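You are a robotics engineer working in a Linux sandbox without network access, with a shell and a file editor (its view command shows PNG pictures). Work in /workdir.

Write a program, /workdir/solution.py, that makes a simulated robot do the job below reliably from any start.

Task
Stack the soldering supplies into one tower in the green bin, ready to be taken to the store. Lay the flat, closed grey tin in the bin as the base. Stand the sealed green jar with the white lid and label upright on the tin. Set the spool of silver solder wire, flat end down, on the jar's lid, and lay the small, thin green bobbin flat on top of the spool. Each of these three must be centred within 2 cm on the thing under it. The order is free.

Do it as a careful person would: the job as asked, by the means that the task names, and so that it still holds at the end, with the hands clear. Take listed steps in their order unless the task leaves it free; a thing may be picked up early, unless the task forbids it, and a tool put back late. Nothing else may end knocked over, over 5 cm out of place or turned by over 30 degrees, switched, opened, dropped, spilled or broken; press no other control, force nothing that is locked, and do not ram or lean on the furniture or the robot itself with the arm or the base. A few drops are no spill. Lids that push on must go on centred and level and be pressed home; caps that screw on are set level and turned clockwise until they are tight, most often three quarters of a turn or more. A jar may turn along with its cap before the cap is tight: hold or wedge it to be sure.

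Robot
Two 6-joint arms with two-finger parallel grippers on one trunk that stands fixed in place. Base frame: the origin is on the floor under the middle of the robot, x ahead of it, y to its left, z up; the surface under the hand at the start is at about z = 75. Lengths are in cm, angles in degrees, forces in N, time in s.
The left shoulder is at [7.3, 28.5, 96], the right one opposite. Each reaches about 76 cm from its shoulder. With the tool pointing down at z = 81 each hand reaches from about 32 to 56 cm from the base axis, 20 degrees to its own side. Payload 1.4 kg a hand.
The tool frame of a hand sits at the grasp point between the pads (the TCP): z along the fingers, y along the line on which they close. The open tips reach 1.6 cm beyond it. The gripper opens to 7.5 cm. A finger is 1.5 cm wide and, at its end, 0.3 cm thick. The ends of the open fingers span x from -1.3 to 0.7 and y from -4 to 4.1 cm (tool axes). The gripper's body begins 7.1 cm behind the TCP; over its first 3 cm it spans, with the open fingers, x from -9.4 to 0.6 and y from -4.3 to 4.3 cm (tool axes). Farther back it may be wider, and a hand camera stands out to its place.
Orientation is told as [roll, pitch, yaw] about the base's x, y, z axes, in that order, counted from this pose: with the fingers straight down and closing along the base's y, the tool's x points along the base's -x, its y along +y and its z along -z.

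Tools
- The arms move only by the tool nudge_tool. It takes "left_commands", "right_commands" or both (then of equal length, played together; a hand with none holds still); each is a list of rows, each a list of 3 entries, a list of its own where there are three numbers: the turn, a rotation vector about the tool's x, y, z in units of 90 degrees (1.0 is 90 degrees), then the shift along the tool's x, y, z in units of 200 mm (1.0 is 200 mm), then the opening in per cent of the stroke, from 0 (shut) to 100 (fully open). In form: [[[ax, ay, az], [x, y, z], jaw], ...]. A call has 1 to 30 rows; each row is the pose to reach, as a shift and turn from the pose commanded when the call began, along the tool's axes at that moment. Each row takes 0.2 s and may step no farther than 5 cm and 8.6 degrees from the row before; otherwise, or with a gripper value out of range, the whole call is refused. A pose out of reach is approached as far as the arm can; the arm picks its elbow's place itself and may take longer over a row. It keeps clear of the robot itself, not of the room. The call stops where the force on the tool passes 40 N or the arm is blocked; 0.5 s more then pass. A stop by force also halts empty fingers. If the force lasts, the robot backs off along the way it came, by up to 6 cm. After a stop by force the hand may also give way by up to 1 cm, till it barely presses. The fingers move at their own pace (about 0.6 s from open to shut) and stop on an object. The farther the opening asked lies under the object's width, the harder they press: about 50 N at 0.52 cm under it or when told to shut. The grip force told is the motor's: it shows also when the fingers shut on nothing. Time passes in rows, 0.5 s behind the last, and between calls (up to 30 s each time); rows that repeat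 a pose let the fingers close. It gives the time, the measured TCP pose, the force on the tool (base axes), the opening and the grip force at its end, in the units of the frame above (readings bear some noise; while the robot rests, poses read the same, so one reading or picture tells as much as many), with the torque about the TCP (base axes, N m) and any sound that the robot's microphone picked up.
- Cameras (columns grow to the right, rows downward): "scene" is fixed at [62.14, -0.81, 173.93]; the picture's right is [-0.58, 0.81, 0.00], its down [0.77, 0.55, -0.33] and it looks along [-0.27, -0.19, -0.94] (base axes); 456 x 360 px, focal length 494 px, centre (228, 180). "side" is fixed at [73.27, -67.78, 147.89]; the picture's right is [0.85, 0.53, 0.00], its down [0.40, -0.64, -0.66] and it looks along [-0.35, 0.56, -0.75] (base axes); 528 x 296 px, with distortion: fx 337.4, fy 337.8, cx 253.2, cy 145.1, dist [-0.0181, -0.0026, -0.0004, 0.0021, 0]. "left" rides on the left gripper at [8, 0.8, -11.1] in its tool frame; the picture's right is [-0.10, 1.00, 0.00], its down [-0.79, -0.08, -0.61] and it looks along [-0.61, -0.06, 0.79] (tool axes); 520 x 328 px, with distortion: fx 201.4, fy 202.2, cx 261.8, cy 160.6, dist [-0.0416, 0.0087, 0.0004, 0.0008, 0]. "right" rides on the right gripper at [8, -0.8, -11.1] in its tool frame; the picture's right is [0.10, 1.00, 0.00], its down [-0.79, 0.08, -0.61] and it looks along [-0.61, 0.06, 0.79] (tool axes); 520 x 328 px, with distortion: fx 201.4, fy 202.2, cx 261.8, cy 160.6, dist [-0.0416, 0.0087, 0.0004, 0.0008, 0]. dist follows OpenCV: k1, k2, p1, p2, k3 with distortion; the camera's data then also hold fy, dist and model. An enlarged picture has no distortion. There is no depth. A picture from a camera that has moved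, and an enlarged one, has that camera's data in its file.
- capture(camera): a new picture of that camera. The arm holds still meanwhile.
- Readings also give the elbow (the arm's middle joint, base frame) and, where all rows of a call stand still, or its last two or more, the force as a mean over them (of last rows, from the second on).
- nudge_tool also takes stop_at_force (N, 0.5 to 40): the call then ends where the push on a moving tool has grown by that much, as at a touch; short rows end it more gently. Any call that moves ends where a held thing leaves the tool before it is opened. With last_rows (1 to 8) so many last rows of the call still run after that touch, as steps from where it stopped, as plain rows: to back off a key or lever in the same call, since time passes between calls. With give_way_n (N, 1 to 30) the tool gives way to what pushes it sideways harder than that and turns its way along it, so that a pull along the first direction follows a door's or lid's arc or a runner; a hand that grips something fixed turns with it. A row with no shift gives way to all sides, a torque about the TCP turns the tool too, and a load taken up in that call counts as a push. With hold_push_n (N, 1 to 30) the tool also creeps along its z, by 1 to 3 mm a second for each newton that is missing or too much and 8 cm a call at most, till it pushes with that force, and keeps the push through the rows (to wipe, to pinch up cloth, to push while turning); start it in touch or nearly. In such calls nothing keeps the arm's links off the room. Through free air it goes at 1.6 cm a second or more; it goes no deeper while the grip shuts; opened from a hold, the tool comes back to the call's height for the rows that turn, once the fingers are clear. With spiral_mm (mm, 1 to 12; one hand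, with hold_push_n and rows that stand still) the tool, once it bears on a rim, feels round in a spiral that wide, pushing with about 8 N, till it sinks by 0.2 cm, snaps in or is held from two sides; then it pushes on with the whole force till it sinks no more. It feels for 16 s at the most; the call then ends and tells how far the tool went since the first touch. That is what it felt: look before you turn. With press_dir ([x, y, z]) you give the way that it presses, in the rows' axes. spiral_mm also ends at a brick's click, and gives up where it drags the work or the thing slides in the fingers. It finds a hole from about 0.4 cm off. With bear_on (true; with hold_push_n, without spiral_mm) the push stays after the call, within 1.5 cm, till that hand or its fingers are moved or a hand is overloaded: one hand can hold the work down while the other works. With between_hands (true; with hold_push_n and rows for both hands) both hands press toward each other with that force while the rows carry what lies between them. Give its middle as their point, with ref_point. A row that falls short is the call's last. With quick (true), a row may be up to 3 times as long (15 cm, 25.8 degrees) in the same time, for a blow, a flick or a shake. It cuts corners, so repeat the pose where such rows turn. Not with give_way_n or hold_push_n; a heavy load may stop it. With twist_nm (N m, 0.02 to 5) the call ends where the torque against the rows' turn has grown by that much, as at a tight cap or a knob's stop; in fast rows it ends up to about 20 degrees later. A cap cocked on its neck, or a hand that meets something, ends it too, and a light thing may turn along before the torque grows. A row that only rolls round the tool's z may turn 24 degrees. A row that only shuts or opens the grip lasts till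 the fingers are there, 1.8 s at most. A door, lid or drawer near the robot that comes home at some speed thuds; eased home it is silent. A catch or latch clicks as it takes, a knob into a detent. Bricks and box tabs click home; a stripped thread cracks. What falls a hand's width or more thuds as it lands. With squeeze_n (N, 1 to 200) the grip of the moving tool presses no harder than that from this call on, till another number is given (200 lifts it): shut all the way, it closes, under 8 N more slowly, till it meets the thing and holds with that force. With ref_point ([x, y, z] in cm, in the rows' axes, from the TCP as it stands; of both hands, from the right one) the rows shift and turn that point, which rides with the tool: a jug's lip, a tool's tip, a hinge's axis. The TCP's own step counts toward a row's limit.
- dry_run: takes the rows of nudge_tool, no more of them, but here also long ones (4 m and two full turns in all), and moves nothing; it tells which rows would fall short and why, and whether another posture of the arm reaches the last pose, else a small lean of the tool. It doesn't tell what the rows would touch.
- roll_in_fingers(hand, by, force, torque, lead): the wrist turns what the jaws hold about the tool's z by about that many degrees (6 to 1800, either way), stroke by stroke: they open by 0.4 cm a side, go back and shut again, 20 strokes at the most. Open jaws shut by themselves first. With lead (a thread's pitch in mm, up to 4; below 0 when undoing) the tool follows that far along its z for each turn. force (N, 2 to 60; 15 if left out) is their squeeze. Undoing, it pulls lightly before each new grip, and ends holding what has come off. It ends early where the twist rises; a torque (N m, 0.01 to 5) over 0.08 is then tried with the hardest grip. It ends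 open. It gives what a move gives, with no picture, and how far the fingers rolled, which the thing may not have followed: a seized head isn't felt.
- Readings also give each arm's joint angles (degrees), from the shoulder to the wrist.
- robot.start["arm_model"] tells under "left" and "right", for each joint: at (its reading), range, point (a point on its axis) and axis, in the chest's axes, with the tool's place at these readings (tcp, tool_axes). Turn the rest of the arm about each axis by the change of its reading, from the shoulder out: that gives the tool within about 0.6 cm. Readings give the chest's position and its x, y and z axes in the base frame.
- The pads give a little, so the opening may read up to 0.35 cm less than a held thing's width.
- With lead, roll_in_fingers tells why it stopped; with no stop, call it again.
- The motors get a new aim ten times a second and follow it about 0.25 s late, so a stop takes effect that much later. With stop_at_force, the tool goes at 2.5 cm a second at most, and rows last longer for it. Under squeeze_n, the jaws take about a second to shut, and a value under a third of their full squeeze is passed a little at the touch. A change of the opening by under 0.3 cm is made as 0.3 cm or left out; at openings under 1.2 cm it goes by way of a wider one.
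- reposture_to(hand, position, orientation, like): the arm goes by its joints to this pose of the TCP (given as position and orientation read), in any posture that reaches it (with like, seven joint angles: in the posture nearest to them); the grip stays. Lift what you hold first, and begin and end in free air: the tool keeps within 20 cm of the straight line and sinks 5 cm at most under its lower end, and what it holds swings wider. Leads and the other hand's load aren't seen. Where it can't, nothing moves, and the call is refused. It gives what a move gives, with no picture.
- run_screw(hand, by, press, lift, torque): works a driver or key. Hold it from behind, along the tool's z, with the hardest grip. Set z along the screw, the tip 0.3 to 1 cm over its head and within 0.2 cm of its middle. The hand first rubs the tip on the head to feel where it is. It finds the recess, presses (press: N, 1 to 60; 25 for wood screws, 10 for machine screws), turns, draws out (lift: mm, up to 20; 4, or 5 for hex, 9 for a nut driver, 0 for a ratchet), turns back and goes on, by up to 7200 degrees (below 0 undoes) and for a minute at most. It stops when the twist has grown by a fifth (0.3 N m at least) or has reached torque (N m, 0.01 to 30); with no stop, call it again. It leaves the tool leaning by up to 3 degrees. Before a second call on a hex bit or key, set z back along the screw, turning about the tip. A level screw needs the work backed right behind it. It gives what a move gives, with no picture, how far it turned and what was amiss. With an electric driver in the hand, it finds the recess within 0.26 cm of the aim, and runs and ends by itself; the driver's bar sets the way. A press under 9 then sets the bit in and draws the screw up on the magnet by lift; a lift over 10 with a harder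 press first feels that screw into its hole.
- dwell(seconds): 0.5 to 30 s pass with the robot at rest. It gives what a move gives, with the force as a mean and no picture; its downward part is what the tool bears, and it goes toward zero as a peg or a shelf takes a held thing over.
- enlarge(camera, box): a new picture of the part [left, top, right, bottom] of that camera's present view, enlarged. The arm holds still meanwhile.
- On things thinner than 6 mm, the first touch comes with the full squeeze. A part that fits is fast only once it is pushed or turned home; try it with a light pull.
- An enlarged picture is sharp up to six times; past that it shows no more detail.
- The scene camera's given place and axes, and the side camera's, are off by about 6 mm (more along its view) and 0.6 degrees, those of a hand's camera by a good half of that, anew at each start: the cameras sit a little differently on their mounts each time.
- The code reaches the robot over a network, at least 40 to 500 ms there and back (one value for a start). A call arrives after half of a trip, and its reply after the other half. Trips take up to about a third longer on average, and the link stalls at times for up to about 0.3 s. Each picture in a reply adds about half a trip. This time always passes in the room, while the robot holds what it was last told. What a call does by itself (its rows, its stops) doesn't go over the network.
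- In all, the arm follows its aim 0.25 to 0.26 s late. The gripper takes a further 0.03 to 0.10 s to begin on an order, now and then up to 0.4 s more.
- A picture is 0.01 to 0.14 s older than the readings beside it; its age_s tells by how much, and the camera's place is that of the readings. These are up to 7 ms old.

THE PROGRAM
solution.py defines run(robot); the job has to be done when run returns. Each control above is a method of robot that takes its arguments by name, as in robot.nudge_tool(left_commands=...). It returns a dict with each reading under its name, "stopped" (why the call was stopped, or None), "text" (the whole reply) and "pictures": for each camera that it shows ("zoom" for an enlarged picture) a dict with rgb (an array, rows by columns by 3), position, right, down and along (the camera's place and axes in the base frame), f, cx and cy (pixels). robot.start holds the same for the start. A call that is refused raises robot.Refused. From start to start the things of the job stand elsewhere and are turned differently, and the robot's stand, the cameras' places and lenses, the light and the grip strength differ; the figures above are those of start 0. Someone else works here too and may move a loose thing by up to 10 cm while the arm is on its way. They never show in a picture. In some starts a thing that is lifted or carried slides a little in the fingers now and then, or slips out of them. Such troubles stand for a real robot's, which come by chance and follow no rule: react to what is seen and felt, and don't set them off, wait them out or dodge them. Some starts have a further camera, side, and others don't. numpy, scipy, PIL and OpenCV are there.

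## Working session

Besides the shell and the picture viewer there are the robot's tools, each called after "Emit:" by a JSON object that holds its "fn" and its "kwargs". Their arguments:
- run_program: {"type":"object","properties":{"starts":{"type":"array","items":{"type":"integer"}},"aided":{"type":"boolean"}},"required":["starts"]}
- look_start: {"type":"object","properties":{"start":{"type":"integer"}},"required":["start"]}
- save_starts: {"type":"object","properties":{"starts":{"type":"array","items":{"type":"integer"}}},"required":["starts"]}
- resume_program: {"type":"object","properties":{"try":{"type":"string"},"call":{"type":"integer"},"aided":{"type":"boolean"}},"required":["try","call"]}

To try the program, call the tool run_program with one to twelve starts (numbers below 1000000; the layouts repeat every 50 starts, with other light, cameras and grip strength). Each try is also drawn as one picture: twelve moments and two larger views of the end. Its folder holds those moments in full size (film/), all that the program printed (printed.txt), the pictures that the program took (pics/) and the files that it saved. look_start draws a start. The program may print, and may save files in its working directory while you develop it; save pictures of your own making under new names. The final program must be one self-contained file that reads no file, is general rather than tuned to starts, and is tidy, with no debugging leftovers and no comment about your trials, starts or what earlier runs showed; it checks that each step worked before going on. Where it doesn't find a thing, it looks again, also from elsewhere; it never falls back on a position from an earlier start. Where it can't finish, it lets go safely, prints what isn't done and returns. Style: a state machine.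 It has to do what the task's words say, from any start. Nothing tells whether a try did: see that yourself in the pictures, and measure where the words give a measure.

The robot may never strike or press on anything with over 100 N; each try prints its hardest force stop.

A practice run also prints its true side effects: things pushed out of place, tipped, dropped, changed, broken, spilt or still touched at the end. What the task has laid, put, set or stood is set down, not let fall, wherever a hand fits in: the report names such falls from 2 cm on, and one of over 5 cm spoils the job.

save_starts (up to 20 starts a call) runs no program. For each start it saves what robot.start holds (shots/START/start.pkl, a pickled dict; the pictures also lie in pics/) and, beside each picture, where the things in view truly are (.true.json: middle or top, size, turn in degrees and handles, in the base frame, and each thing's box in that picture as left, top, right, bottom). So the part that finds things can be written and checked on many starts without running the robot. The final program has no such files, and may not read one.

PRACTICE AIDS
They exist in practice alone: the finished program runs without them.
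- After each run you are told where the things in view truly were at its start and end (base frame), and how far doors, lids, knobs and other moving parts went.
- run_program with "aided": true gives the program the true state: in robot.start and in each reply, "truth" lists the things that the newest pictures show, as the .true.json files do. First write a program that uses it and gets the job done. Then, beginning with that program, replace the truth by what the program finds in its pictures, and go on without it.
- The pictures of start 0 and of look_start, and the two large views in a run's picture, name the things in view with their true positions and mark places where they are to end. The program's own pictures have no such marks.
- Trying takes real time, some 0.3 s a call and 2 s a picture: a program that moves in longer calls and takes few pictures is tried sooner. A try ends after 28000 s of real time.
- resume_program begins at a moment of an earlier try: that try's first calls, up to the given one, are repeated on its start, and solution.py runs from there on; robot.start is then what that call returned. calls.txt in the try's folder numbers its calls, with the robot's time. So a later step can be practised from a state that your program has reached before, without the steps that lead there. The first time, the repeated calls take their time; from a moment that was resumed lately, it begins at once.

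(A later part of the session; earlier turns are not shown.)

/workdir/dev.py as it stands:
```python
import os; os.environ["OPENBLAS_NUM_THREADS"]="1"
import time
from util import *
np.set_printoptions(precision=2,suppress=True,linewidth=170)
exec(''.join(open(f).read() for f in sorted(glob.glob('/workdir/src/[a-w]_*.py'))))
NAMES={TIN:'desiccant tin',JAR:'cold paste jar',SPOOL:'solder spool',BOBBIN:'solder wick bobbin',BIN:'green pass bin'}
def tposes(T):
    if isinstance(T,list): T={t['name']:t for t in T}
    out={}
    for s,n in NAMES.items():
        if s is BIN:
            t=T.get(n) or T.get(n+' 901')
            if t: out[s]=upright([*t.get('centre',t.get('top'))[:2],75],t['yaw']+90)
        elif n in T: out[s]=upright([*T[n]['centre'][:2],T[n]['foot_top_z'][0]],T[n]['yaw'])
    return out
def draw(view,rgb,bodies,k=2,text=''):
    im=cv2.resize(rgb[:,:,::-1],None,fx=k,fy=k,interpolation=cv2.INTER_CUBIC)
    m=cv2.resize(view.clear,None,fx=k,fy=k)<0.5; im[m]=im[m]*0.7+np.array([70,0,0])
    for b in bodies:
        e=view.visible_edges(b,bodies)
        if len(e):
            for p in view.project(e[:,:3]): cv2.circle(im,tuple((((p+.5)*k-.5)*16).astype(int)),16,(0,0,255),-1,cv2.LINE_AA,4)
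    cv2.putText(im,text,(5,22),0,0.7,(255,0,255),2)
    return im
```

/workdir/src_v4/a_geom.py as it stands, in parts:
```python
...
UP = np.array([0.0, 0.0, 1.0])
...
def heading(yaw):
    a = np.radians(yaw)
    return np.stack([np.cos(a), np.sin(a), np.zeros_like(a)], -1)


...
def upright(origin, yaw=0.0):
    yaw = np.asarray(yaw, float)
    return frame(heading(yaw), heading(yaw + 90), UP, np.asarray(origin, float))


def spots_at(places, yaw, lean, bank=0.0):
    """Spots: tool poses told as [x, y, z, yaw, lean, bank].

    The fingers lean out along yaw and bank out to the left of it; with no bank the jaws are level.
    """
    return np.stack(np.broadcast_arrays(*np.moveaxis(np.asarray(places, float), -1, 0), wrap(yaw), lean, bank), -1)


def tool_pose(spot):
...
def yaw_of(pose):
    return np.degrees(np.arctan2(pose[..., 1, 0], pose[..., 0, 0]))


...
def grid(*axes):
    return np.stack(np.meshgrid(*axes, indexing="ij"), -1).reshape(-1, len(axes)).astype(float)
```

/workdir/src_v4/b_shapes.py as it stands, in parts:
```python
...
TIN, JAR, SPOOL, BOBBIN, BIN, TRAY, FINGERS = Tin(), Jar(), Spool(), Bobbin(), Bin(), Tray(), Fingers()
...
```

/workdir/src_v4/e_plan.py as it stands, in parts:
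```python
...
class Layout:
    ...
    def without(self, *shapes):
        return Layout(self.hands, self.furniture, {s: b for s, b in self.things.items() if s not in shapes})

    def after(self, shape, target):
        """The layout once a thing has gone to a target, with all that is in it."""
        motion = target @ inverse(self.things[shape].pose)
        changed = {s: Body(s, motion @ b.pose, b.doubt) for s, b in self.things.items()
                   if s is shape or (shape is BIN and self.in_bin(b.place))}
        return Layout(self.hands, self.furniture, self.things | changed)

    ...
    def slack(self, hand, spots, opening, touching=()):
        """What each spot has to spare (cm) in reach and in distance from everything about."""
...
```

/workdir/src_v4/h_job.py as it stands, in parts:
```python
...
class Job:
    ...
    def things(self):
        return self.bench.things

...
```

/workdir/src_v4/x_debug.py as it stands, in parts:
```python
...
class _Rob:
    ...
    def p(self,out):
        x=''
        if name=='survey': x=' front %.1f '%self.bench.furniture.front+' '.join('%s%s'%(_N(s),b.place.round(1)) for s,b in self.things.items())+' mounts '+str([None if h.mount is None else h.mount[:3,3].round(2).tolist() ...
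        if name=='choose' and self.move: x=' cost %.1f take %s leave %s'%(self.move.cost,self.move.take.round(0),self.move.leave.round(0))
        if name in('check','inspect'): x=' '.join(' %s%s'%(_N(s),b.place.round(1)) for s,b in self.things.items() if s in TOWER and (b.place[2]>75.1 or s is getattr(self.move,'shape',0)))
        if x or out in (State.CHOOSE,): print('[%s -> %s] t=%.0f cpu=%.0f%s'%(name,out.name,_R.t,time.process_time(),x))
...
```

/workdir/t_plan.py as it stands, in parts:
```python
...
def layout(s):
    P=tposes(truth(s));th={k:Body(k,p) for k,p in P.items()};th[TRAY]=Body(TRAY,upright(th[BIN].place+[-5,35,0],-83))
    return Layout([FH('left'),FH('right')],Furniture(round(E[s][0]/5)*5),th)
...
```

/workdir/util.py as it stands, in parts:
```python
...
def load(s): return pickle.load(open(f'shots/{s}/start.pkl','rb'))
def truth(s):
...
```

```bash
cd /workdir && for f in src/x_exp*.py; do echo "## $f"; cat $f | cut -c1-200; done | head -150; cat src/a_geom.py | sed -n 1,135p
```

```text
## src/x_exp2.py
def run(robot):
    R=H(robot,'right');L=H(robot,'left')
    L.go(tool_pose([30,38,96,10,10]))
    R.go(tool_pose([36,-42,88,0,0]))
    for j in (100,66,33,0,100):
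        R.jaw=j;R.go(R.cmd);snap(robot,R)
    for yaw in (-90,-45,0,45,90):
        R.go(tool_pose([40,-28,84,yaw,0]))
        snap(robot,R)
        zoom(robot,R,'side',R.pose[:3,3]+[0,0,12],18)
        zoom(robot,R,'scene',R.pose[:3,3]+[0,0,12],18)
    for s in ([52,-16,90,15,10],[52,-16,90,15,25],[52,-16,90,15,40],[52,-16,90,50,25],[52,-16,90,-25,25],[56,-16,88,15,35],[60,-16,86,15,45],[50,-16,92,15,25],[37,-17.8,87,20,0],[37,-17.8,87,20,20],[3
        R.go(tool_pose(s));snap(robot,R)
    R.go(tool_pose([50,-42,82,-10,25]))
    for z in np.arange(79,74.9,-0.3): R.go(tool_pose([50,-42,z,-10,25]),tag='down')
    for z in np.arange(75.4,79,0.6): R.go(tool_pose([50,-42,z,-10,25]),tag='up')
    for x in (50.3,50.6,50.9,50.6,50.3,50): R.go(tool_pose([x,-42,79,-10,25]),tag='x')
    for y in (.3,.6,.9,.6,.3,0): R.go(tool_pose([50,-42+y,79,-10,25]),tag='y')
    R.go(tool_pose([50,-42,75,-10,25]),step=.4,stop_at_force=6,tag='touch');print(R.r['text'])
    for s in ([35,-4,86,-40,10],[45,-5,92,-40,25],[50,-10,90,-40,35]):
        L.go(tool_pose(s));snap(robot,L)
    pickle.dump(LOG,open('log.pkl','wb'))
## src/x_exp3.py
def tr(robot):
    r=robot.capture(camera='scene')
    t=[t for t in r['truth'] if 'tin' in t['name']]
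    if not t: t=[t for t in robot.capture(camera='right')['truth'] if 'tin' in t['name']]
    t=t[0];print('   TIN',t['centre'],t['yaw'],t['tilt']);return np.array(t['centre']),t['yaw']
def run(robot):
    h=H(robot,'right');L=H(robot,'left')
    L.go(tool_pose([30,42,96,10,10,0]));h.go(tool_pose([30,-42,96,-10,10,0]))
    h.go(tool_pose([52,-18,88,15,38,0]));h.go(tool_pose([60,-14,82,15,38,0]))
    for turn,lean,bank,off,dz,hook in ((-90,0,60,0,3.5,0),(0,40,0,0,4,0),(-90,0,60,3,1.5,4),(0,40,0,3,1.6,5)):
        c,yaw=tr(robot);b=np.degrees(np.arctan2(c[1]+30,c[0]-6))
        n=np.sign(heading(yaw+90)@heading(b))*heading(yaw+90)
        p=c-off*np.sign(heading(yaw)@heading(b))*heading(yaw)+(hook or 1.5)*n;p[2]=76.4
        s=spots_at(p,b+turn,lean,bank);s[:3]-=1.6*tool_pose(s)[:3,2];s[2]+=.3
        h.jaw=0;d=n if hook else heading(b)
        h.go(tool_pose(s+[0,0,3,0,0,0]))
        for z in np.linspace(0,-dz,2): h.go(tool_pose(s+[0,0,z,0,0,0]),step=.5,tag='down')
        snap(robot,h)
        for k in range(1,3): h.go(tool_pose(s+[*(-(2.5 if hook else 1.8)*k*d)[:2],z,0,0,0]),step=.5,tag='drag');tr(robot)
        h.go(shifted(h.cmd,[0,0,7]))
    tr(robot)
    pickle.dump(LOG,open('log.pkl','wb'))
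## src/x_exp4.py
MOST_TROUBLES=0
_fin=Job.finish
def fin(self):
    h=self.hands[1];r=self.robot
    def dr(): print('DRY',{k:v for k,v in r.dry_run(right_commands=[[[0,0,0],[0,0,0],100*h.jaw/7.5]]).items() if k!='truth'},'aim',h.aim[:3,3],'read',h.read[:3,3])
    dr()
    if h.load:
        h.shift(np.array([0,0,75.0-h.pose[2,3]]))
        h.set_jaws(7.5);print(_R.last['text'][-200:]);h.load=None
    h.shift(8*UP)
    h.follow(spots_at([50,-37,88],0,10),3,hold_lead=0)
    h.follow(spots_at([66,-37,92],0,10),3,hold_lead=0)
    h.play([shifted(h.aim,[-3*k,0,0]) for k in range(1,7)]);print('after oor',twist_between(h.read,h.aim))
    o=Rotation.from_matrix(h.read[:3,:3]@TOOL_AT_ZERO).as_euler('xyz',degrees=True)
    out=r.reposture_to(hand='right',position=h.read[:3,3].tolist(),orientation=o.tolist(),like=_R.last['right_joint angles']);print(out['text'][-300:]);h.aim=h.read;h.take_readings(out)
    h.follow(spots_at([50,-37,88],0,10),3,hold_lead=0)
Job.finish=fin
## src/x_exp5.py
def run(robot):
    global _R
    _R=_Rob(robot);j=Job(_R);rng=np.random.default_rng(0);out=[]
    with open('debug.txt','w') as f,contextlib.redirect_stdout(f):
      for h in sorted(j.hands, key=lambda hand: -hand.side * hand.pose[1, 3]): j.park(h)
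      j.look_from_above();L=Layout(j.hands,j.bench.furniture,{})
      for h in j.hands:
        for y0 in (-8,15):
          j.use(h);p=np.array([32,y0*h.side,92.]);j.go(h,spots_at(p,h.bearing(p),10))
          n=3000;P=np.column_stack([rng.uniform(19,32,n),(y0+rng.uniform(-8,25,n))*h.side,rng.uniform(76.3,86,n)])
          S=spots_at(P,h.bearing(P)+rng.uniform(-105,105,n),rng.uniform(-10,45,n))
          c,r=Posture(h.base,tool_pose(S)).spheres(h.side,7.5);gap=(L.furniture.solids[3].distance(c)-r).min(1)
          ok=np.flatnonzero((L.slack(h,S,7.5)>0)&(gap<6))[:110]
          for i in ok:
              jaw=rng.choice([100,87,57,0]);st=inverse(h.aim)@tool_pose(np.array([[*(S[i,:2]+[4,0]),92,*S[i,3:]],S[i]]))
              rows=[[(t/90).tolist(),(s[:3,3]/20).tolist(),int(jaw)] for t,s in zip(Rotation.from_matrix(st[:,:3,:3]).as_rotvec(degrees=True),st)]
              o=robot.dry_run(**{h.name+'_commands':rows});out.append((h.side,h.base,S[i],jaw,{k:v for k,v in o.items() if k!='pictures'}))
    pickle.dump(out,open('dry.pkl','wb'));print(len(out),out[0][-1])
## src/x_exp6.py
def _lay(j,shape,rng):
    """practice only: lays a round thing on its side at a random place and yaw"""
    B=j.bench;T=shape.twin
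    def do(m,lay):
        j.move,j.level=m,j.height();h=m.hand
        if j.approach() is State.CHOOSE: return False
        m.purpose=Purpose.RELAY
        if j.grasp() is State.CHOOSE: return False
        if lay:
            g=h.grip;own=spot_of(inverse(g));g=g@upright([0,0,0],own[3]+(0 if own[4]>0 else 180))
            h.load,h.grip,m.shape=T,g@inverse(T.lie),T
        j.carry();j.set_down();h.jaw=STROKE;h.shift(5*UP);return True
    for _ in range(3):
        ms=[]
        for h in j.hands:
            poses,cost=B.spare_poses(shape,h,[-135,-90,90,135,180])
            ms.append(B.transfer(Purpose.RIGHT,shape,poses,cost+rng.uniform(0,3,len(cost))))
        m=cheapest(ms)
        if m and m.cost<25:
            print('LAY',m.cost,m.take,m.leave)
            if do(m,True): break
        else:
            print('RELAY first');ms=[]
            for h in j.hands:
                poses,cost=B.spare_poses(shape,h,[0]);on=B.grips(h,shape,poses,righting=True)[0].min(1)
                ms.append(B.transfer(Purpose.RELAY,shape,poses,cost+on))
            do(cheapest(ms),False)
    ms=[]
    for h in j.hands:
        poses,cost=B.spare_poses(T,h,[rng.uniform(-180,180)])
        ms.append(B.transfer(Purpose.RELAY,T,poses,0.1*cost+rng.uniform(0,6,len(cost))))
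    m=cheapest(ms)
    if m: print('TURN',m.cost,m.take,m.leave);do(m,False)
def run(robot):
    global _R
    _R=_Rob(robot);j=Job(_R);rng=np.random.default_rng(int(abs(robot.start['left_position'][0])*100))
    try:
      with open('debug.txt','w',buffering=1) as f,contextlib.redirect_stdout(f):
        j.survey()
        for s in (JAR,SPOOL):
            try: _lay(j,s,rng)
            except Exception: traceback.print_exc(file=f)
        print('LAID',_R.n,[(s.name,b.place,yaw_of(b.pose)) for s,b in j.things.items() if s in TOPPLED])
        for s in TOPPLED: j.things.pop(s,None)
        j.recover();j.run()
    finally: pickle.dump((_R.log,_OBS),open('log.pkl','wb'))
## src/x_exp7.py
_run=run
def run(robot):
    global LONGEST_STRETCH
    tin=[t for t in robot.start['truth'] if t['name']=='desiccant tin'][0]
    if tin['centre'][0]>75: LONGEST_STRETCH=49.6
    else:
        f=Bench.search
        Bench.search=lambda s,v,shape,*a: None if shape is BOBBIN else f(s,v,shape,*a)
    _run(robot)
"""Stacks the tin, the jar, the spool and the bobbin into one tower in the green bin.

The things are found by fitting their known shapes to the pictures, which also tell where the hands truly are.
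A planner picks each move from the layout as last seen, and a state machine carries it out and checks it.
"""
import contextlib
import dataclasses
import enum
import functools
import itertools

import cv2
import numpy as np
from scipy.sparse.csgraph import dijkstra
from scipy.spatial.distance import cdist
from scipy.spatial.transform import Rotation

# ---------------------------------------------------------------------------
# Geometry (cm, degrees; poses are 4 x 4 matrices in the base frame)
# ---------------------------------------------------------------------------

BENCH_Z = 75.0
UP = np.array([0.0, 0.0, 1.0])
TWIST_UNITS = np.repeat([1.0, np.pi / 180], 3)


def unit(v):
    return v / np.maximum(np.linalg.norm(v, axis=-1, keepdims=True), 1e-9)


def dot(a, b):
    return (a * b).sum(-1)


def wrap(angle, period=360.0):
    return (angle + period / 2) % period - period / 2


def ramp(x, low, high):
    return np.clip((x - low) / (high - low), 0.0, 1.0)


def heading(yaw):
    a = np.radians(yaw)
    return np.stack([np.cos(a), np.sin(a), np.zeros_like(a)], -1)


def frame(x, y, z, origin):
    """Pose(s) from three axes and an origin."""
    top = np.stack(np.broadcast_arrays(x, y, z, origin), -1)
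    pose = np.zeros(top.shape[:-2] + (4, 4))
    pose[..., :3, :] = top
    pose[..., 3, 3] = 1.0
    return pose


def upright(origin, yaw=0.0):
    yaw = np.asarray(yaw, float)
    return frame(heading(yaw), heading(yaw + 90), UP, np.asarray(origin, float))


def spots_at(places, yaw, lean, bank=0.0):
    """Spots: tool poses told as [x, y, z, yaw, lean, bank].

    The fingers lean out along yaw and bank out to the left of it; with no bank the jaws are level.
    """
    return np.stack(np.broadcast_arrays(*np.moveaxis(np.asarray(places, float), -1, 0), wrap(yaw), lean, bank), -1)


def tool_pose(spot):
    spot = np.asarray(spot, float)
    lean, bank = np.radians(spot[..., 4:5]), np.radians(spot[..., 5:6])
    ahead = heading(spot[..., 3])
    y = np.cos(bank) * heading(spot[..., 3] + 90) + np.sin(bank) * UP
    z = np.sin(lean) * ahead - np.cos(lean) * np.cross(ahead, y)
    return frame(np.cross(y, z), y, z, spot[..., :3])


def spot_of(pose):
    y, z = pose[:3, 1], pose[:3, 2]
    yaw = np.degrees(np.arctan2(-y[0], y[1]))
    lean = np.degrees(np.arctan2(z @ heading(yaw), -z @ np.cross(heading(yaw), y)))
    return spots_at(pose[:3, 3], yaw, lean, np.degrees(np.arcsin(y[2])))


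def yaw_of(pose):
    return np.degrees(np.arctan2(pose[..., 1, 0], pose[..., 0, 0]))


def inverse(pose):
    return np.linalg.inv(pose)


def carry(pose, points):
    """Points (n x 3) taken through one pose or a stack of poses."""
    return points @ np.swapaxes(pose[..., :3, :3], -1, -2) + pose[..., None, :3, 3]


def local(pose, points):
    return (points - pose[:3, 3]) @ pose[:3, :3]


def shifted(pose, shift):
    pose = pose.copy()
    pose[..., :3, 3] += shift
    return pose


def nudged(twist, pivot):
    """The motion that shifts by twist[:3] and turns by twist[3:] (radians) about a pivot."""
    motion = np.eye(4)
    motion[:3, :3] = Rotation.from_rotvec(twist[3:]).as_matrix()
    motion[:3, 3] = twist[:3] + pivot - motion[:3, :3] @ pivot
    return motion


def turn_between(a, b):
    """Rotation vector (degrees, base axes) that takes a's axes to b's."""
    return Rotation.from_matrix(b[:3, :3] @ a[:3, :3].T).as_rotvec(degrees=True)


def gap_between(a, b):
    return np.linalg.norm(b[:3, 3] - a[:3, 3]), np.linalg.norm(turn_between(a, b))


def twist_between(a, b):
    return np.r_[b[:3, 3] - a[:3, 3], np.radians(turn_between(a, b))]


def twisted(pose, twist):
    return nudged(twist, pose[:3, 3]) @ pose


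def grid(*axes):
    return np.stack(np.meshgrid(*axes, indexing="ij"), -1).reshape(-1, len(axes)).astype(float)
```

```bash
cd /workdir && cat src/g_bench.py; cat t_plan.py
```

```text
# ---------------------------------------------------------------------------
# Keeping track of the things
# ---------------------------------------------------------------------------

SEARCH_AREA = np.array([[15.0, -55.0], [88.0, 70.0]])
STRAY = 12.0  # how far from its known place a thing is looked for at once
CLOSE_UP = 45.0  # from farther off, the little that shows of a covered thing is easily mistaken


def front_edge_votes(view, xs):
    """How much of a line at each x looks like the bench's front edge, where its warm white meets the floor's grey."""
    points = grid(xs, np.arange(-60, 60), [BENCH_Z]).reshape(len(xs), -1, 3)
    usable, warmth = 1.0, 0.0
    for side in (-1, 1):
        pixels = view.project(points + [0.6 * side, 0, 0])
        usable = usable * view.sample(view.clear * view.features["pale"], pixels)
        warmth = warmth + side * np.log(view.sample(view.rgb, pixels) + 0.05) @ [1, 0, -1]
    return np.convolve(((usable > 0.9) * ramp(warmth, 0.02, 0.07)).sum(1), np.ones(3) / 3, "same")


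class Bench(Layout):
    """The layout as far as the pictures have shown it."""

    edge_xs = np.arange(12.0, 36, 0.25)

    def __init__(self, hands):
        super().__init__(hands, Furniture(PLATFORM_FRONT), {})
        self.edge_votes = np.zeros(len(self.edge_xs))

    def find_furniture(self, views):
        """Places the bench by its front edge in the fixed cameras' pictures, and marks in them what the shelf hides."""
        self.edge_votes += sum(front_edge_votes(view, self.edge_xs) for view in views)
        if self.edge_votes.max() > np.median(self.edge_votes) + 8:
            self.furniture = Furniture(self.edge_xs[self.edge_votes.argmax()])
            shelf = self.furniture.front + np.array([SHELF_SETBACK, BENCH_DEPTH])
            for view, y in itertools.product(views, range(-80, 80, 10)):
                view.blank(grid(shelf, [y, y + 10], SHELF_HEIGHTS), 1)

    def rest_height(self, shape, place):
        """The height at which a thing seen at about this place must be standing."""
        heights = [BENCH_Z + (BIN.floor if shape in TOWER and self.in_bin(place) else 0.0)]
        heights += [self.things[s].place[2] + s.height for s in self.under(place + UP) if s is not shape]
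        return max(heights) if shape in TOWER else BENCH_Z

    def search(self, view, shape, doubt, others):
        """The most convincing sight of a shape round its known place, on the bench or on the tower; or None."""
        known = self.things.get(shape) or self.things.get(shape.twin)
        area = known.place[:2] + [[-STRAY], [STRAY]] if known else SEARCH_AREA
        if shape in TOPPLED:
            found = view.toppled_candidates(shape, *area, others)
        else:
            found = view.candidates(shape, BENCH_Z, *area, 3)
        for below in self.without(shape, BIN, TRAY, *TOPPLED).things.values():
            if shape in TOWER and self.in_bin(below.place):
                found += view.candidates(shape, below.place[2] + below.shape.height, *below.place[:2] + [[-3], [3]], 1)
        best, least = None, 0.33
        for score, pose in found:
            body = view.fit(shape, pose, doubt, others, 1.6 * shape.search[0])
            merit = body.match * view.colour_match(body, others) * np.sqrt(score) * ramp(body.shown, 0.1, 0.6)
            taken = any(other.shape in LOOSE and shape in LOOSE and other.match > 0.6
                        and body.place[2] < other.place[2] + other.shape.height - 0.7
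                        and other.covers(view.eye, body.middle[None])[0] for other in others)
            if body.match > 0.62 and merit > least and not taken and (shape not in LOOSE or body.closeness > 0.45):
                best, least = body, merit
        return best

    def sight(self, view, camera_doubt, pivot, seek, extra):
        """The things as this picture shows them: each looked for where it is known to be, then round about.

        A thing that is not known to stand is also looked for on its side.
        """
        shift, turn = camera_doubt
        seen, others = {}, [*self.things.values(), *extra]
        for shape, known in self.things.items():
            off = np.hypot(shift, np.radians(turn) * np.linalg.norm(known.place - pivot))
            aside = np.hypot(off, known.doubt)
            doubt = (aside, aside, off, turn, turn, turn + 30 * known.doubt / shape.radius)
            seen[shape] = view.fit(shape, known.pose, doubt, others, min(1.3 * aside, 1.5))
            if shape in TOPPLED:
                body, turned = seen[shape], Body(shape, seen[shape].pose @ upright([0, 0, 0], 180))
                body.match *= view.colour_match(turned, others) <= 1.6 * view.colour_match(body, others) + 0.1
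        for shape in [BIN, TRAY, *TOWER, *(s for s in TOPPLED if s.twin not in self.things)]:
            forms, body = {shape, shape.twin}, seen.get(shape) or seen.get(shape.twin)
            if body and self.over(shape):
                body.match *= body.match > 0.8 and np.linalg.norm(body.place - view.eye) < CLOSE_UP
                continue
            if (body and body.match > 0.72) or not (forms & set(seek) or (body and body.shown > 0.4)):
                continue
            others = [b if b.match > 0.6 else self.things[s] for s, b in seen.items() if s not in forms] + list(extra)
            found = self.search(view, shape, (0.5, 0.5, max(shift, 0.3 * turn), turn, turn, 8), others)
            if found and (not body or found.match > body.match + 0.08):
                seen.pop(shape.twin, None)
                seen[shape] = found
        return seen

    def observe(self, view, camera_doubt, pivot, seek=(), riding=()):
        """Brings the known places up to date from a picture; `riding` are bodies that move with the camera.

        Returns how each thing looked, and the twist about the pivot by which the camera's pose was off.
        """
        shift, turn = camera_doubt
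        total = np.zeros(6)
        twist = view.rough_turn(self.things.values(), pivot, 2.2 * turn) if turn > 1.5 else total
        for _ in range(3):
            total = total + twist
            for rider in [view, *riding]:
                rider.pose = nudged(twist, pivot) @ rider.pose
            seen = self.sight(view, (shift, min(turn, 1.5)), pivot, seek, riding)
            bodies = sorted((b for b in seen.values() if b.confirmed), key=lambda b: (b.shape is not BIN, b.place[2]))
            twist, changes, doubts = self.reconcile(bodies, camera_doubt, pivot, total)
            if (abs(twist / TWIST_UNITS) < [0.7, 0.7, 0.7, 1.2, 1.2, 1.2]).all():
                break
        for body, change, doubt in zip(bodies, changes, doubts):
            shape, pose = body.shape, twisted(body.pose, change)
            yaw = wrap(yaw_of(pose), shape.period or 360)
            pose = upright([*pose[:2, 3], self.rest_height(shape, pose[:3, 3])], yaw)
            if shape is BIN and BIN in self.things:
                self.things = self.after(BIN, pose).things
            self.things.pop(shape.twin, None)
            self.things[shape] = Body(shape, pose, doubt)
        return seen, total + twist

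    def reconcile(self, bodies, camera_doubt, pivot, camera_moved):
        """Shares out the differences between seen and known poses among the camera and the things.

        All things stand upright at known heights; one that seems far from its place is taken to have moved.
        """
        count = len(bodies)
        expected, spread = np.zeros((count + 1, 6)), np.zeros((count + 1, 6))
        expected[0], spread[0] = -camera_moved, np.repeat(camera_doubt, 3) * TWIST_UNITS
        links = np.zeros((count, 6, count + 1, 6))
        for i, body in enumerate(bodies, 1):
            shape, place = body.shape, body.place
            known = self.things.get(shape) or Body(shape, body.pose, 10.0)
            expected[i] = [*(known.place - place)[:2], self.rest_height(shape, place) - place[2],
                           *np.cross(body.pose[:3, 2], UP)[:2], np.radians(shape.turn_to(body.pose, known.pose))]
            spread[i] = [known.doubt, known.doubt, 0.05, 0.005, 0.005, known.doubt / shape.radius]
            links[i - 1, :, i], links[i - 1, :, 0] = np.eye(6), -np.eye(6)
            links[i - 1, :3, 0, 3:] = np.cross(np.eye(3), place - pivot)
        links = links.reshape(count, 6, -1) if count else []
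        variance, belief = spread ** 2, np.ones(count)
        for _ in range(5):
            weight, pull = np.diag(1 / variance.ravel()), (expected / variance).ravel()
            for body, link, share in zip(bodies, links, belief):
                weight += share * link.T @ body.weight @ link
                pull += share * link.T @ body.pull
            covariance = np.linalg.inv(weight)
            solution = (covariance @ pull).reshape(-1, 6)
            misses = [link @ solution.ravel() for link in links]
            belief = [1 / (1 + miss @ body.weight @ miss / 8) for body, miss in zip(bodies, misses)]
            variance[1:] = spread[1:] ** 2 + (solution - expected)[1:] ** 2 * [0.5, 0.5, 0, 0, 0, 0.5]
        doubts = np.sqrt(np.diag(covariance).reshape(-1, 6)[1:, :2].mean(1))
        return solution[0], solution[1:], np.clip(doubts + 0.05, 0.15, 1.2)
from dev import *
import sys
E=pickle.load(open('edge.pkl','rb'))
class FH:
    parked=False;bad_spots=[];leeway=0.0;bias=np.zeros(9)
    def __init__(s,n): s.name=n;s.side=1 if n=='left' else -1;s.base=np.array([6,30.*s.side,96]);s.load=None;s.opening=7.5
    def bearing(s,p): d=p-s.base;return np.degrees(np.arctan2(d[...,1],d[...,0]))
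def layout(s):
    P=tposes(truth(s));th={k:Body(k,p) for k,p in P.items()};th[TRAY]=Body(TRAY,upright(th[BIN].place+[-5,35,0],-83))
    return Layout([FH('left'),FH('right')],Furniture(round(E[s][0]/5)*5),th)
def sim(L):
    home=L.things[BIN].place.copy();level=0;out=[]
    for _ in range(14):
        th=L.things
        if level==4:
            d=home-th[BIN].place
            if np.linalg.norm(d)>BIN_PLAY: m=L.slide(d*(1-2.5/np.linalg.norm(d)));out.append('back %s l%d c%.0f'%(m.hand.name[0],m.take[4],m.cost) if m else 'NOBACK')
            break
        m=L.prepare_site(level,home) or L.next_move(level)
        if not m: out.append('FAIL');break
        d=m.target[:3,3]-th[m.shape].place
        out.append('%s%s %s l%d%s c%.0f'%('' if m.purpose is Purpose.STACK else m.purpose.name+'(%d,%d) '%(d[0],d[1]),m.shape.name[:3],m.hand.name[0],m.take[4],' b%d'%m.take[5] if m.take[5] else '',m.cost))
        L=L.after(m.shape,m.target);level+=m.purpose is Purpose.STACK
    return out
def one(s):
    t=time.time();out=sim(layout(s));return '%d %.0fs '%(s,time.time()-t)+'|'.join(out)
if __name__=='__main__':
  import multiprocessing as mp
  for o in mp.Pool(2).imap(one,list(map(int,sys.argv[1:])) or range(50)): print(o,flush=True)
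```

```bash
cd /workdir && for d in $(grep -l "TIN \[" runs/00*/printed.txt); do echo == $d; grep -E "TIN|drag|down" $d | cut -c1-200; done
```

```text
== runs/007_start37/printed.txt
   TIN [66.9, -7.7, 75.7] 76.0 0
down t 17.1 cmd [ 64.99 -10.6   77.5  -69.89   0.    60.  ] err [-0.16  0.13  0.28] [-0.16  0.15 -0.21] F [-7.0, -1.4, 4.7] w 0.0 43.9 None
down t 18.1 cmd [ 64.99 -10.6   77.1  -69.89   0.    60.  ] err [-0.2   0.14  0.27] [-0.16  0.15 -0.21] F [-3.8, -0.2, 2.8] w 0.0 43.0 None
down t 19.1 cmd [ 64.99 -10.6   76.7  -69.89   0.    60.  ] err [-0.15  0.11  0.26] [-0.16  0.15 -0.21] F [-7.8, -0.7, 4.8] w 0.0 43.0 None
down t 20.2 cmd [ 64.99 -10.6   76.3  -69.89   0.    60.  ] err [0.04 0.17 0.65] [-0.02 -0.54 -0.21] F [-3.8, -0.4, 3.5] w 0.0 43.2 None
down t 21.2 cmd [ 64.99 -10.6   75.9  -69.89   0.    60.  ] err [0.2  0.22 0.99] [ 0.13 -1.23 -0.21] F [-4.4, -0.8, 2.7] w 0.0 43.4 None
drag t 23.8 cmd [ 62.18 -11.63  75.9  -69.89   0.    60.  ] err [0.87 0.39 0.99] [ 0.81 -2.79 -0.01] F [6.9, 1.5, -3.7] w 0.0 43.0 None
   TIN [66.0, -8.3, 75.7] 71.0 0
drag t 26.5 cmd [ 59.36 -12.67  75.9  -69.89   0.    60.  ] err [ 0.08  0.26 -0.35] [ 0.14 -0.38 -0.01] F [3.5, 1.3, -2.5] w 0.0 42.7 None
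   TIN [65.6, -8.4, 75.7] 70.0 0
   TIN [65.6, -8.4, 75.7] 70.0 0
down t 37.2 cmd [ 63.78 -11.1   77.93  19.92  40.     0.  ] err [0.23 0.22 1.07] [ 0.1  -0.71 -0.15] F [-1.8, 0.4, 1.8] w 0.0 42.8 None
down t 38.4 cmd [ 63.78 -11.1   77.38  19.92  40.     0.  ] err [0.2  0.22 0.91] [ 0.1  -0.71 -0.05] F [-0.1, -0.1, 2.3] w 0.0 43.2 None
down t 39.7 cmd [ 63.78 -11.1   76.83  19.92  40.     0.  ] err [0.14 0.19 0.83] [-0.01 -0.43 -0.15] F [-7.0, -1.3, 1.4] w 0.0 43.7 None
down t 40.9 cmd [ 63.78 -11.1   76.28  19.92  40.     0.  ] err [0.35 0.29 1.17] [ 0.2  -0.99 -0.05] F [-7.3, -1.6, 4.0] w 0.0 42.9 None
down t 42.1 cmd [ 63.78 -11.1   75.73  19.92  40.     0.  ] err [0.6  0.36 1.71] [ 0.4  -1.77 -0.12] F [0.8, 0.6, 3.2] w 0.0 43.4 None
drag t 44.6 cmd [ 60.96 -12.12  75.73  19.92  40.     0.  ] err [1.62 0.71 1.68] [ 1.09 -3.86 -0.09] F [8.7, 2.9, -0.5] w 0.0 43.5 None
   TIN [65.9, -8.3, 75.7] 71.0 0
drag t 47.1 cmd [ 58.14 -13.14  75.73  19.92  40.     0.  ] err [0.88 0.44 0.35] [ 0.44 -1.65  0.05] F [8.9, 3.0, -1.6] w 0.0 43.0 None
   TIN [65.9, -8.3, 75.7] 71.0 0
   TIN [65.9, -8.3, 75.7] 71.0 0
down t 57.8 cmd [ 64.84  -8.69  77.83 109.91  -0.   -45.  ] err [-0.19  0.17  0.57] [-0.09 -0.03 -0.11] F [-4.1, -2.2, 2.3] w 0.0 42.9 None
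down t 59.0 cmd [ 64.84  -8.69  77.08 109.91  -0.   -45.  ] err [-0.27  0.15  0.37] [-0.26  0.12 -0.11] F [-6.5, -2.6, 3.2] w 0.0 42.8 None
down t 60.3 cmd [ 64.84  -8.69  76.33 109.91  -0.   -45.  ] err [-0.24  0.09  0.38] [-0.26  0.12 -0.11] F [-5.3, -1.9, 1.3] w 0.0 43.0 None
down t 61.5 cmd [ 64.84  -8.69  75.58 109.91  -0.   -45.  ] err [0.09 0.25 1.03] [ 0.18 -0.79 -0.11] F [-4.9, -1.5, 2.6] w 0.0 42.8 None
down t 62.8 cmd [ 64.84  -8.69  74.83 109.91  -0.   -45.  ] err [0.53 0.47 1.72] [ 0.75 -2.07 -0.11] F [-3.6, -0.9, 2.9] w 0.0 43.3 None
drag t 65.5 cmd [ 62.02  -9.71  74.83 109.91  -0.   -45.  ] err [1.32 0.58 1.67] [ 1.33 -3.66  0.19] F [5.0, 2.7, -0.6] w 0.0 42.8 None
   TIN [65.9, -8.3, 75.7] 70.0 0
drag t 68.0 cmd [ 59.2  -10.73  74.83 109.91  -0.   -45.  ] err [0.64 0.01 0.37] [ 0.04 -1.58 -0.01] F [4.8, 2.6, -0.7] w 0.0 43.2 None
   TIN [65.8, -8.3, 75.7] 71.0 0
   TIN [65.8, -8.3, 75.7] 71.0 0
== runs/008_start37/printed.txt
   TIN [66.9, -7.7, 75.7] 76.0 0
down t 14.7 cmd [ 67.05  -8.54  77.5  -69.89   0.    60.  ] err [-0.14 -0.13  0.22] [-0.35  0.08  0.39] F [-6.2, -1.4, 3.2] w 0.0 42.9 None
down t 17.1 cmd [ 67.05  -8.54  74.   -69.89   0.    60.  ] err [1.03 0.19 2.78] [ 0.97 -3.8   0.2 ] F [-4.9, -1.7, 4.9] w 0.0 43.2 None
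drag t 19.2 cmd [ 65.36  -9.16  74.   -69.89   0.    60.  ] err [1.59 0.4  2.76] [ 1.66 -5.14 -0.1 ] F [4.1, 1.9, -0.1] w 0.0 43.1 None
   TIN [66.8, -7.7, 75.7] 75.0 0
drag t 21.3 cmd [ 63.67  -9.78  74.   -69.89   0.    60.  ] err [1.69 0.47 2.71] [ 1.73 -5.33 -0.2 ] F [4.5, 1.9, -0.9] w 0.0 42.9 None
   TIN [65.9, -8.0, 75.7] 80.0 0
   TIN [65.5, -8.1, 75.7] 80.0 0
down t 29.6 cmd [66.01 -8.72 77.93 20.21 40.    0.  ] err [0.31 0.03 1.01] [ 0.31 -0.63  0.06] F [-5.4, -3.7, 2.1] w 0.0 43.1 None
down t 32.2 cmd [66.01 -8.72 73.93 20.21 40.    0.  ] err [1.8  0.58 3.39] [ 1.77 -4.78  0.09] F [-6.7, -2.7, 4.1] w 0.0 43.2 None
drag t 34.3 cmd [64.32 -9.34 73.93 20.21 40.    0.  ] err [2.66 0.88 3.39] [ 2.36 -6.59  0.02] F [7.3, 2.3, 3.1] w 0.0 43.3 None
   TIN [66.3, -7.8, 75.7] 80.0 0
drag t 36.5 cmd [62.63 -9.96 73.93 20.21 40.    0.  ] err [2.82 0.94 3.34] [ 2.33 -6.71  0.05] F [6.0, 1.8, 2.9] w 0.0 43.3 None
   TIN [66.3, -7.8, 75.7] 80.0 0
   TIN [66.2, -7.8, 75.7] 80.0 0
down t 44.8 cmd [ 68.32 -11.93  77.5  -69.76  -0.    60.  ] err [-0.2   0.25  0.26] [-0.16  0.15  0.76] F [-6.6, -1.2, 2.5] w 0.0 43.1 None
down t 46.4 cmd [ 68.32 -11.93  76.   -69.76  -0.    60.  ] err [0.06 0.31 0.94] [ 0.06 -0.73  0.66] F [-4.1, -0.4, 5.7] w 0.0 42.4 None
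drag t 48.7 cmd [ 65.86 -11.49  76.   -69.76  -0.    60.  ] err [ 0.67 -0.18  0.83] [ 0.7  -2.19  0.16] F [6.1, 1.1, -2.3] w 0.0 43.0 None
   TIN [64.8, -7.7, 75.7] 72.0 0
drag t 51.2 cmd [ 63.39 -11.06  76.   -69.76  -0.    60.  ] err [ 0.62 -0.14  0.78] [ 0.63 -2.01 -0.04] F [5.0, 0.4, -2.2] w 0.0 43.1 None
   TIN [62.8, -6.9, 75.7] 61.0 0
   TIN [62.7, -6.9, 75.7] 61.0 0
down t 59.7 cmd [ 64.67 -12.34  77.93  22.17  40.     0.  ] err [ 0.25 -0.02  1.05] [ 0.54 -0.54 -0.21] F [0.4, -0.6, 2.7] w 0.0 43.0 None
down t 61.4 cmd [ 64.67 -12.34  76.33  22.17  40.     0.  ] err [0.32 0.02 1.08] [ 0.47 -0.56 -0.27] F [4.5, 0.0, 1.1] w 0.0 43.3 None
drag t 64.1 cmd [ 62.48 -11.12  76.33  22.17  40.     0.  ] err [ 0.41 -0.28 -0.13] [-0.02 -0.55 -0.16] F [8.4, 1.5, -1.1] w 0.0 43.4 None
   TIN [62.2, -6.1, 75.7] 54.0 0
drag t 66.6 cmd [60.29 -9.91 76.33 22.17 40.    0.  ] err [ 0.43 -0.3  -0.18] [-0.06 -0.46 -0.26] F [5.4, 0.8, -2.1] w 0.0 43.4 None
   TIN [61.2, -5.0, 75.7] 42.0 0
   TIN [61.2, -4.9, 75.7] 42.0 0
```

```bash
cd /workdir && python3 - <<'E'
from dev import *
import pickle
E=pickle.load(open('edge.pkl','rb'))
rows=[]
for s in range(50):
    P=tposes(truth(s))
    d={k.name:min(np.hypot(p[0,3]-6,p[1,3]-30*sd) for sd in(1,-1)) for k,p in P.items()}
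    rows.append((s,round(E[s][0]),d,P[TIN][:2,3],yaw_of(P[TIN])))
for r in sorted(rows,key=lambda r:-max(v for k,v in r[2].items() if k!='bin'))[:22]: print(r[0],r[1],{k:round(v) for k,v in r[2].items()},r[3],round(float(r[4])))
E
```

```text
5 26 {'tin': 73, 'jar': 55, 'spool': 41, 'bobbin': 47, 'bin': 71} [ 78.4 -21.2] -44
31 24 {'tin': 70, 'jar': 50, 'spool': 35, 'bobbin': 38, 'bin': 65} [ 74.6 -14.3] -83
35 30 {'tin': 66, 'jar': 60, 'spool': 57, 'bobbin': 51, 'bin': 77} [ 71.4 -20.8] -137
1 25 {'tin': 66, 'jar': 46, 'spool': 31, 'bobbin': 33, 'bin': 61} [ 69.7 -13.3] 42
21 29 {'tin': 65, 'jar': 41, 'spool': 36, 'bobbin': 33, 'bin': 58} [ 71.  -27.6] -158
37 30 {'tin': 65, 'jar': 58, 'spool': 49, 'bobbin': 52, 'bin': 75} [66.9 -7.7] 76
22 24 {'tin': 65, 'jar': 34, 'spool': 25, 'bobbin': 45, 'bin': 50} [64.   1.3] 51
34 31 {'tin': 61, 'jar': 39, 'spool': 29, 'bobbin': 56, 'bin': 56} [62.9 -8. ] 71
17 26 {'tin': 61, 'jar': 37, 'spool': 29, 'bobbin': 41, 'bin': 52} [61.8 -5.4] -97
4 25 {'tin': 61, 'jar': 33, 'spool': 39, 'bobbin': 40, 'bin': 51} [ 66.4 -35.9] 143
41 30 {'tin': 60, 'jar': 40, 'spool': 41, 'bobbin': 42, 'bin': 54} [ 63.8 -12.3] 41
18 19 {'tin': 60, 'jar': 28, 'spool': 21, 'bobbin': 42, 'bin': 45} [59.5  2.4] 38
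19 14 {'tin': 60, 'jar': 49, 'spool': 38, 'bobbin': 46, 'bin': 63} [ 65.5 -24.1] 56
46 25 {'tin': 59, 'jar': 34, 'spool': 35, 'bobbin': 22, 'bin': 52} [ 65.3 -34.5] -38
33 26 {'tin': 59, 'jar': 53, 'spool': 39, 'bobbin': 38, 'bin': 70} [ 64.3 -24.6] 118
16 30 {'tin': 58, 'jar': 43, 'spool': 31, 'bobbin': 43, 'bin': 58} [ 62.9 -16.9] 10
14 25 {'tin': 58, 'jar': 34, 'spool': 41, 'bobbin': 46, 'bin': 51} [59.9 -8.9] 126
6 24 {'tin': 56, 'jar': 34, 'spool': 37, 'bobbin': 40, 'bin': 51} [54.5  2. ] 42
13 29 {'tin': 56, 'jar': 54, 'spool': 50, 'bobbin': 42, 'bin': 71} [ 61.2 -21.3] 32
3 26 {'tin': 56, 'jar': 53, 'spool': 44, 'bobbin': 48, 'bin': 68} [ 61.1 -21.4] -136
38 24 {'tin': 56, 'jar': 32, 'spool': 25, 'bobbin': 45, 'bin': 50} [55.   3.9] -125
25 20 {'tin': 55, 'jar': 28, 'spool': 33, 'bobbin': 33, 'bin': 45} [54.1 -2.7] 119
```

```bash
cd /workdir && cat > solution.py <<'E'
def run(robot):
    print([k for k in robot.start])
    r=robot.capture(camera='right')
    print(r['right_position'],r['right_orientation'],r['right_wrist_force'])
    for c in ('right','scene','side'):
        print(c,[t for t in robot.capture(camera=c)['truth'] if t['name']=='desiccant tin'])
E
```

```text
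(no output)
```

Emit:
{"fn": "resume_program", "kwargs": {"try": "028_start31681", "call": 51, "aided": true}}

```text
start 31681: the program crashed; ended at 107 s after 1 calls; force stops 0; side effects: greenbin was pushed out of place; picture: runs/030_start31681/film.png
truly, at the start (base frame, cm): desiccant tin middle [74.6, -14.3, 75.7], turned -83.0 degrees; green pass bin 901 top [66.2, 5.0, 75.4], turned -86.0 degrees; cold paste jar middle [48.2, 3.0, 78.0], turned -30.0 degrees; solder spool middle [39.1, 19.5, 77.0], turned -124.0 degrees; solder wick bobbin middle [41.7, -18.1, 75.4], turned 96.0 degrees; lid middle [48.2, 3.0, 80.6], turned -30.0 degrees; pin headers box middle [50.0, -70.0, 78.0], turned -60.0 degrees; green pass bin middle [66.2, 5.0, 78.0], turned -86.0 degrees; small transformer middle [61.5, 36.6, 77.7], turned -88.0 degrees
truly, at the end (base frame, cm): desiccant tin middle [74.6, -14.3, 75.7], turned -83.0 degrees; green pass bin 901 top [51.8, 1.8, 75.4], turned -87.0 degrees; cold paste jar middle [31.1, 2.5, 78.0], turned -14.0 degrees; solder spool middle [39.1, 19.5, 77.0], turned -124.0 degrees; solder wick bobbin middle [41.7, -18.1, 75.4], turned 96.0 degrees; green pass bin middle [51.8, 1.8, 78.0], turned -87.0 degrees; crystals box middle [81.0, -30.0, 108.5], turned -90.0 degrees; small transformer middle [61.0, 43.5, 77.7], turned -79.0 degrees; black antistatic tray middle [61.2, 40.0, 76.2], turned -83.0 degrees; small transformer middle [61.5, 36.6, 77.7], turned -88.0 degrees; lid middle [31.1, 2.5, 80.6], turned -14.0 degrees
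['stopped', 'text', 't', 'left_position', 'left_orientation', 'left_wrist_force', 'left_mean force', 'left_moment', 'left_width', 'left_finger_force', 'left_joint angles', 'left_elbow', 'right_position', 'right_orientation', 'right_wrist_force', 'right_mean force', 'right_moment', 'right_width', 'right_finger_force', 'right_joint angles', 'right_elbow', "right joints allow a turn about the tool's z of", 'chest position', 'chest axes', 'truth', 'pictures', 'arm_model']
Traceback (most recent call last):
  File "solution.py", line 4, in run
    print(r['right_position'],r['right_orientation'],r['right_wrist_force'])
          ~^^^^^^^^^^^^^^^^^^
KeyError: 'right_position'
```

Emit:
{"fn": "resume_program", "kwargs": {"try": "028_start31681", "call": 52, "aided": true}}

```text
start 31681: the program crashed; ended at 109 s after 1 calls; force stops 0; side effects: greenbin was pushed out of place; picture: runs/031_start31681/film.png
truly, at the start (base frame, cm): desiccant tin middle [74.6, -14.3, 75.7], turned -83.0 degrees; green pass bin 901 top [66.2, 5.0, 75.4], turned -86.0 degrees; cold paste jar middle [48.2, 3.0, 78.0], turned -30.0 degrees; solder spool middle [39.1, 19.5, 77.0], turned -124.0 degrees; solder wick bobbin middle [41.7, -18.1, 75.4], turned 96.0 degrees; lid middle [48.2, 3.0, 80.6], turned -30.0 degrees; pin headers box middle [50.0, -70.0, 78.0], turned -60.0 degrees; green pass bin middle [66.2, 5.0, 78.0], turned -86.0 degrees; small transformer middle [61.5, 36.6, 77.7], turned -88.0 degrees
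truly, at the end (base frame, cm): desiccant tin middle [80.2, -8.3, 75.7], turned -84.0 degrees; green pass bin 901 top [51.8, 1.8, 75.4], turned -87.0 degrees; cold paste jar middle [31.1, 2.5, 78.0], turned -14.0 degrees; solder spool middle [39.1, 19.5, 77.0], turned -124.0 degrees; solder wick bobbin middle [41.7, -18.1, 75.4], turned 96.0 degrees; green pass bin middle [51.8, 1.8, 78.0], turned -87.0 degrees; crystals box middle [81.0, -30.0, 108.5], turned -90.0 degrees; small transformer middle [61.0, 43.5, 77.7], turned -79.0 degrees; black antistatic tray middle [61.2, 40.0, 76.2], turned -83.0 degrees; small transformer middle [61.5, 36.6, 77.7], turned -88.0 degrees
['stopped', 'text', 't', 'left_position', 'left_orientation', 'left_wrist_force', 'left_moment', 'left_width', 'left_finger_force', 'left_joint angles', 'left_elbow', 'right_position', 'right_orientation', 'right_wrist_force', 'right_moment', 'right_width', 'right_finger_force', 'right_joint angles', 'right_elbow', "right joints allow a turn about the tool's z of", 'chest position', 'chest axes', 'truth', 'pictures', 'arm_model']
Traceback (most recent call last):
  File "solution.py", line 4, in run
    print(r['right_position'],r['right_orientation'],r['right_wrist_force'])
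          ~^^^^^^^^^^^^^^^^^^
KeyError: 'right_position'
```

```bash
cd /workdir && grep -n "TIN = \|^def make_tin\|def tin" -A14 src/b_shapes.py | head -60; cat ed.py; cat dev.py | head -20
cat > t_far.py <<'E'
from t_plan import *
L=layout(31);L=L.after(BIN,upright([51.8,1.8,75],yaw_of(L.things[BIN].pose))).after(JAR,upright([31,2.5,75]))
h=L.hands[1]
for lw in (0,.4,1.):
  h.leeway=lw
  for z in (75.6,76.7):
    d,turn,lean,bank=grid(np.arange(70,79,.2),[-105,-90,-70,70,90,105],[-20,-10,0,10],[52,60,64,68,72,76]).T
    bank=-np.sign(turn)*bank
    tips=h.base*[1,1,0]+d[:,None]*heading(10.)+z*UP
    s=spots_at(tips,10+turn,lean,bank);s[:,:3]-=1.6*tool_pose(s)[:,:3,2]
    sl=L.without(TIN).slack(h,s,0.0)
    i=np.argsort(-(d+.01*sl)*(sl>0))[:3];print(lw,z,[(d[k].round(1),turn[k],lean[k],bank[k],sl[k].round(2)) for k in i], 'lean0',d[(sl>0)&(lean==0)&(abs(bank)<65)].max())
E
python3 t_far.py | sed 's/np.float64//g'
```

```text
def sub(p,old,new,n=1):
    p='/workdir/src/'+p+('' if p.endswith('.py') else '.py');s=open(p).read()
    assert s.count(old)>=1 and (n==0 or s.count(old)==n),(p,s.count(old),old[:60])
    open(p,'w').write(s.replace(old,new))
def between(p,a,b,new):
    """replaces from the start of a up to (not including) b"""
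    p='/workdir/src/'+p+('' if p.endswith('.py') else '.py');s=open(p).read()
    i=s.index(a);j=s.index(b,i+1) if b else len(s)
    open(p,'w').write(s[:i]+new+s[j:])
import os; os.environ["OPENBLAS_NUM_THREADS"]="1"
import time
from util import *
np.set_printoptions(precision=2,suppress=True,linewidth=170)
exec(''.join(open(f).read() for f in sorted(glob.glob('/workdir/src/[a-w]_*.py'))))
NAMES={TIN:'desiccant tin',JAR:'cold paste jar',SPOOL:'solder spool',BOBBIN:'solder wick bobbin',BIN:'green pass bin'}
def tposes(T):
    if isinstance(T,list): T={t['name']:t for t in T}
    out={}
    for s,n in NAMES.items():
        if s is BIN:
            t=T.get(n) or T.get(n+' 901')
            if t: out[s]=upright([*t.get('centre',t.get('top'))[:2],75],t['yaw']+90)
        elif n in T: out[s]=upright([*T[n]['centre'][:2],T[n]['foot_top_z'][0]],T[n]['yaw'])
    return out
def draw(view,rgb,bodies,k=2,text=''):
    im=cv2.resize(rgb[:,:,::-1],None,fx=k,fy=k,interpolation=cv2.INTER_CUBIC)
    m=cv2.resize(view.clear,None,fx=k,fy=k)<0.5; im[m]=im[m]*0.7+np.array([70,0,0])
    for b in bodies:
        e=view.visible_edges(b,bodies)
0 75.6 [((75.4), (-105.0), (0.0), (64.0), (0.08)), ((75.4), (105.0), (0.0), (-64.0), (0.08)), ((75.2), (-105.0), (0.0), (64.0), (0.19))] lean0 75.40000000000008
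0 76.7 [((76.0), (105.0), (0.0), (-68.0), (0.11)), ((76.0), (-105.0), (0.0), (68.0), (0.11)), ((76.0), (-90.0), (10.0), (68.0), (0.01))] lean0 75.60000000000008
0.4 75.6 [((75.8), (-105.0), (0.0), (64.0), (0.09)), ((75.8), (105.0), (0.0), (-64.0), (0.09)), ((75.6), (-105.0), (0.0), (64.0), (0.19))] lean0 75.80000000000008
0.4 76.7 [((76.4), (-105.0), (0.0), (68.0), (0.12)), ((76.4), (105.0), (0.0), (-68.0), (0.12)), ((76.4), (-90.0), (10.0), (68.0), (0.02))] lean0 76.00000000000009
1.0 75.6 [((76.4), (105.0), (0.0), (-64.0), (0.1)), ((76.4), (-105.0), (0.0), (64.0), (0.1)), ((76.2), (105.0), (0.0), (-64.0), (0.19))] lean0 76.40000000000009
1.0 76.7 [((77.0), (105.0), (0.0), (-68.0), (0.13)), ((77.0), (-105.0), (0.0), (68.0), (0.13)), ((77.0), (-90.0), (10.0), (68.0), (0.03))] lean0 76.6000000000001
```

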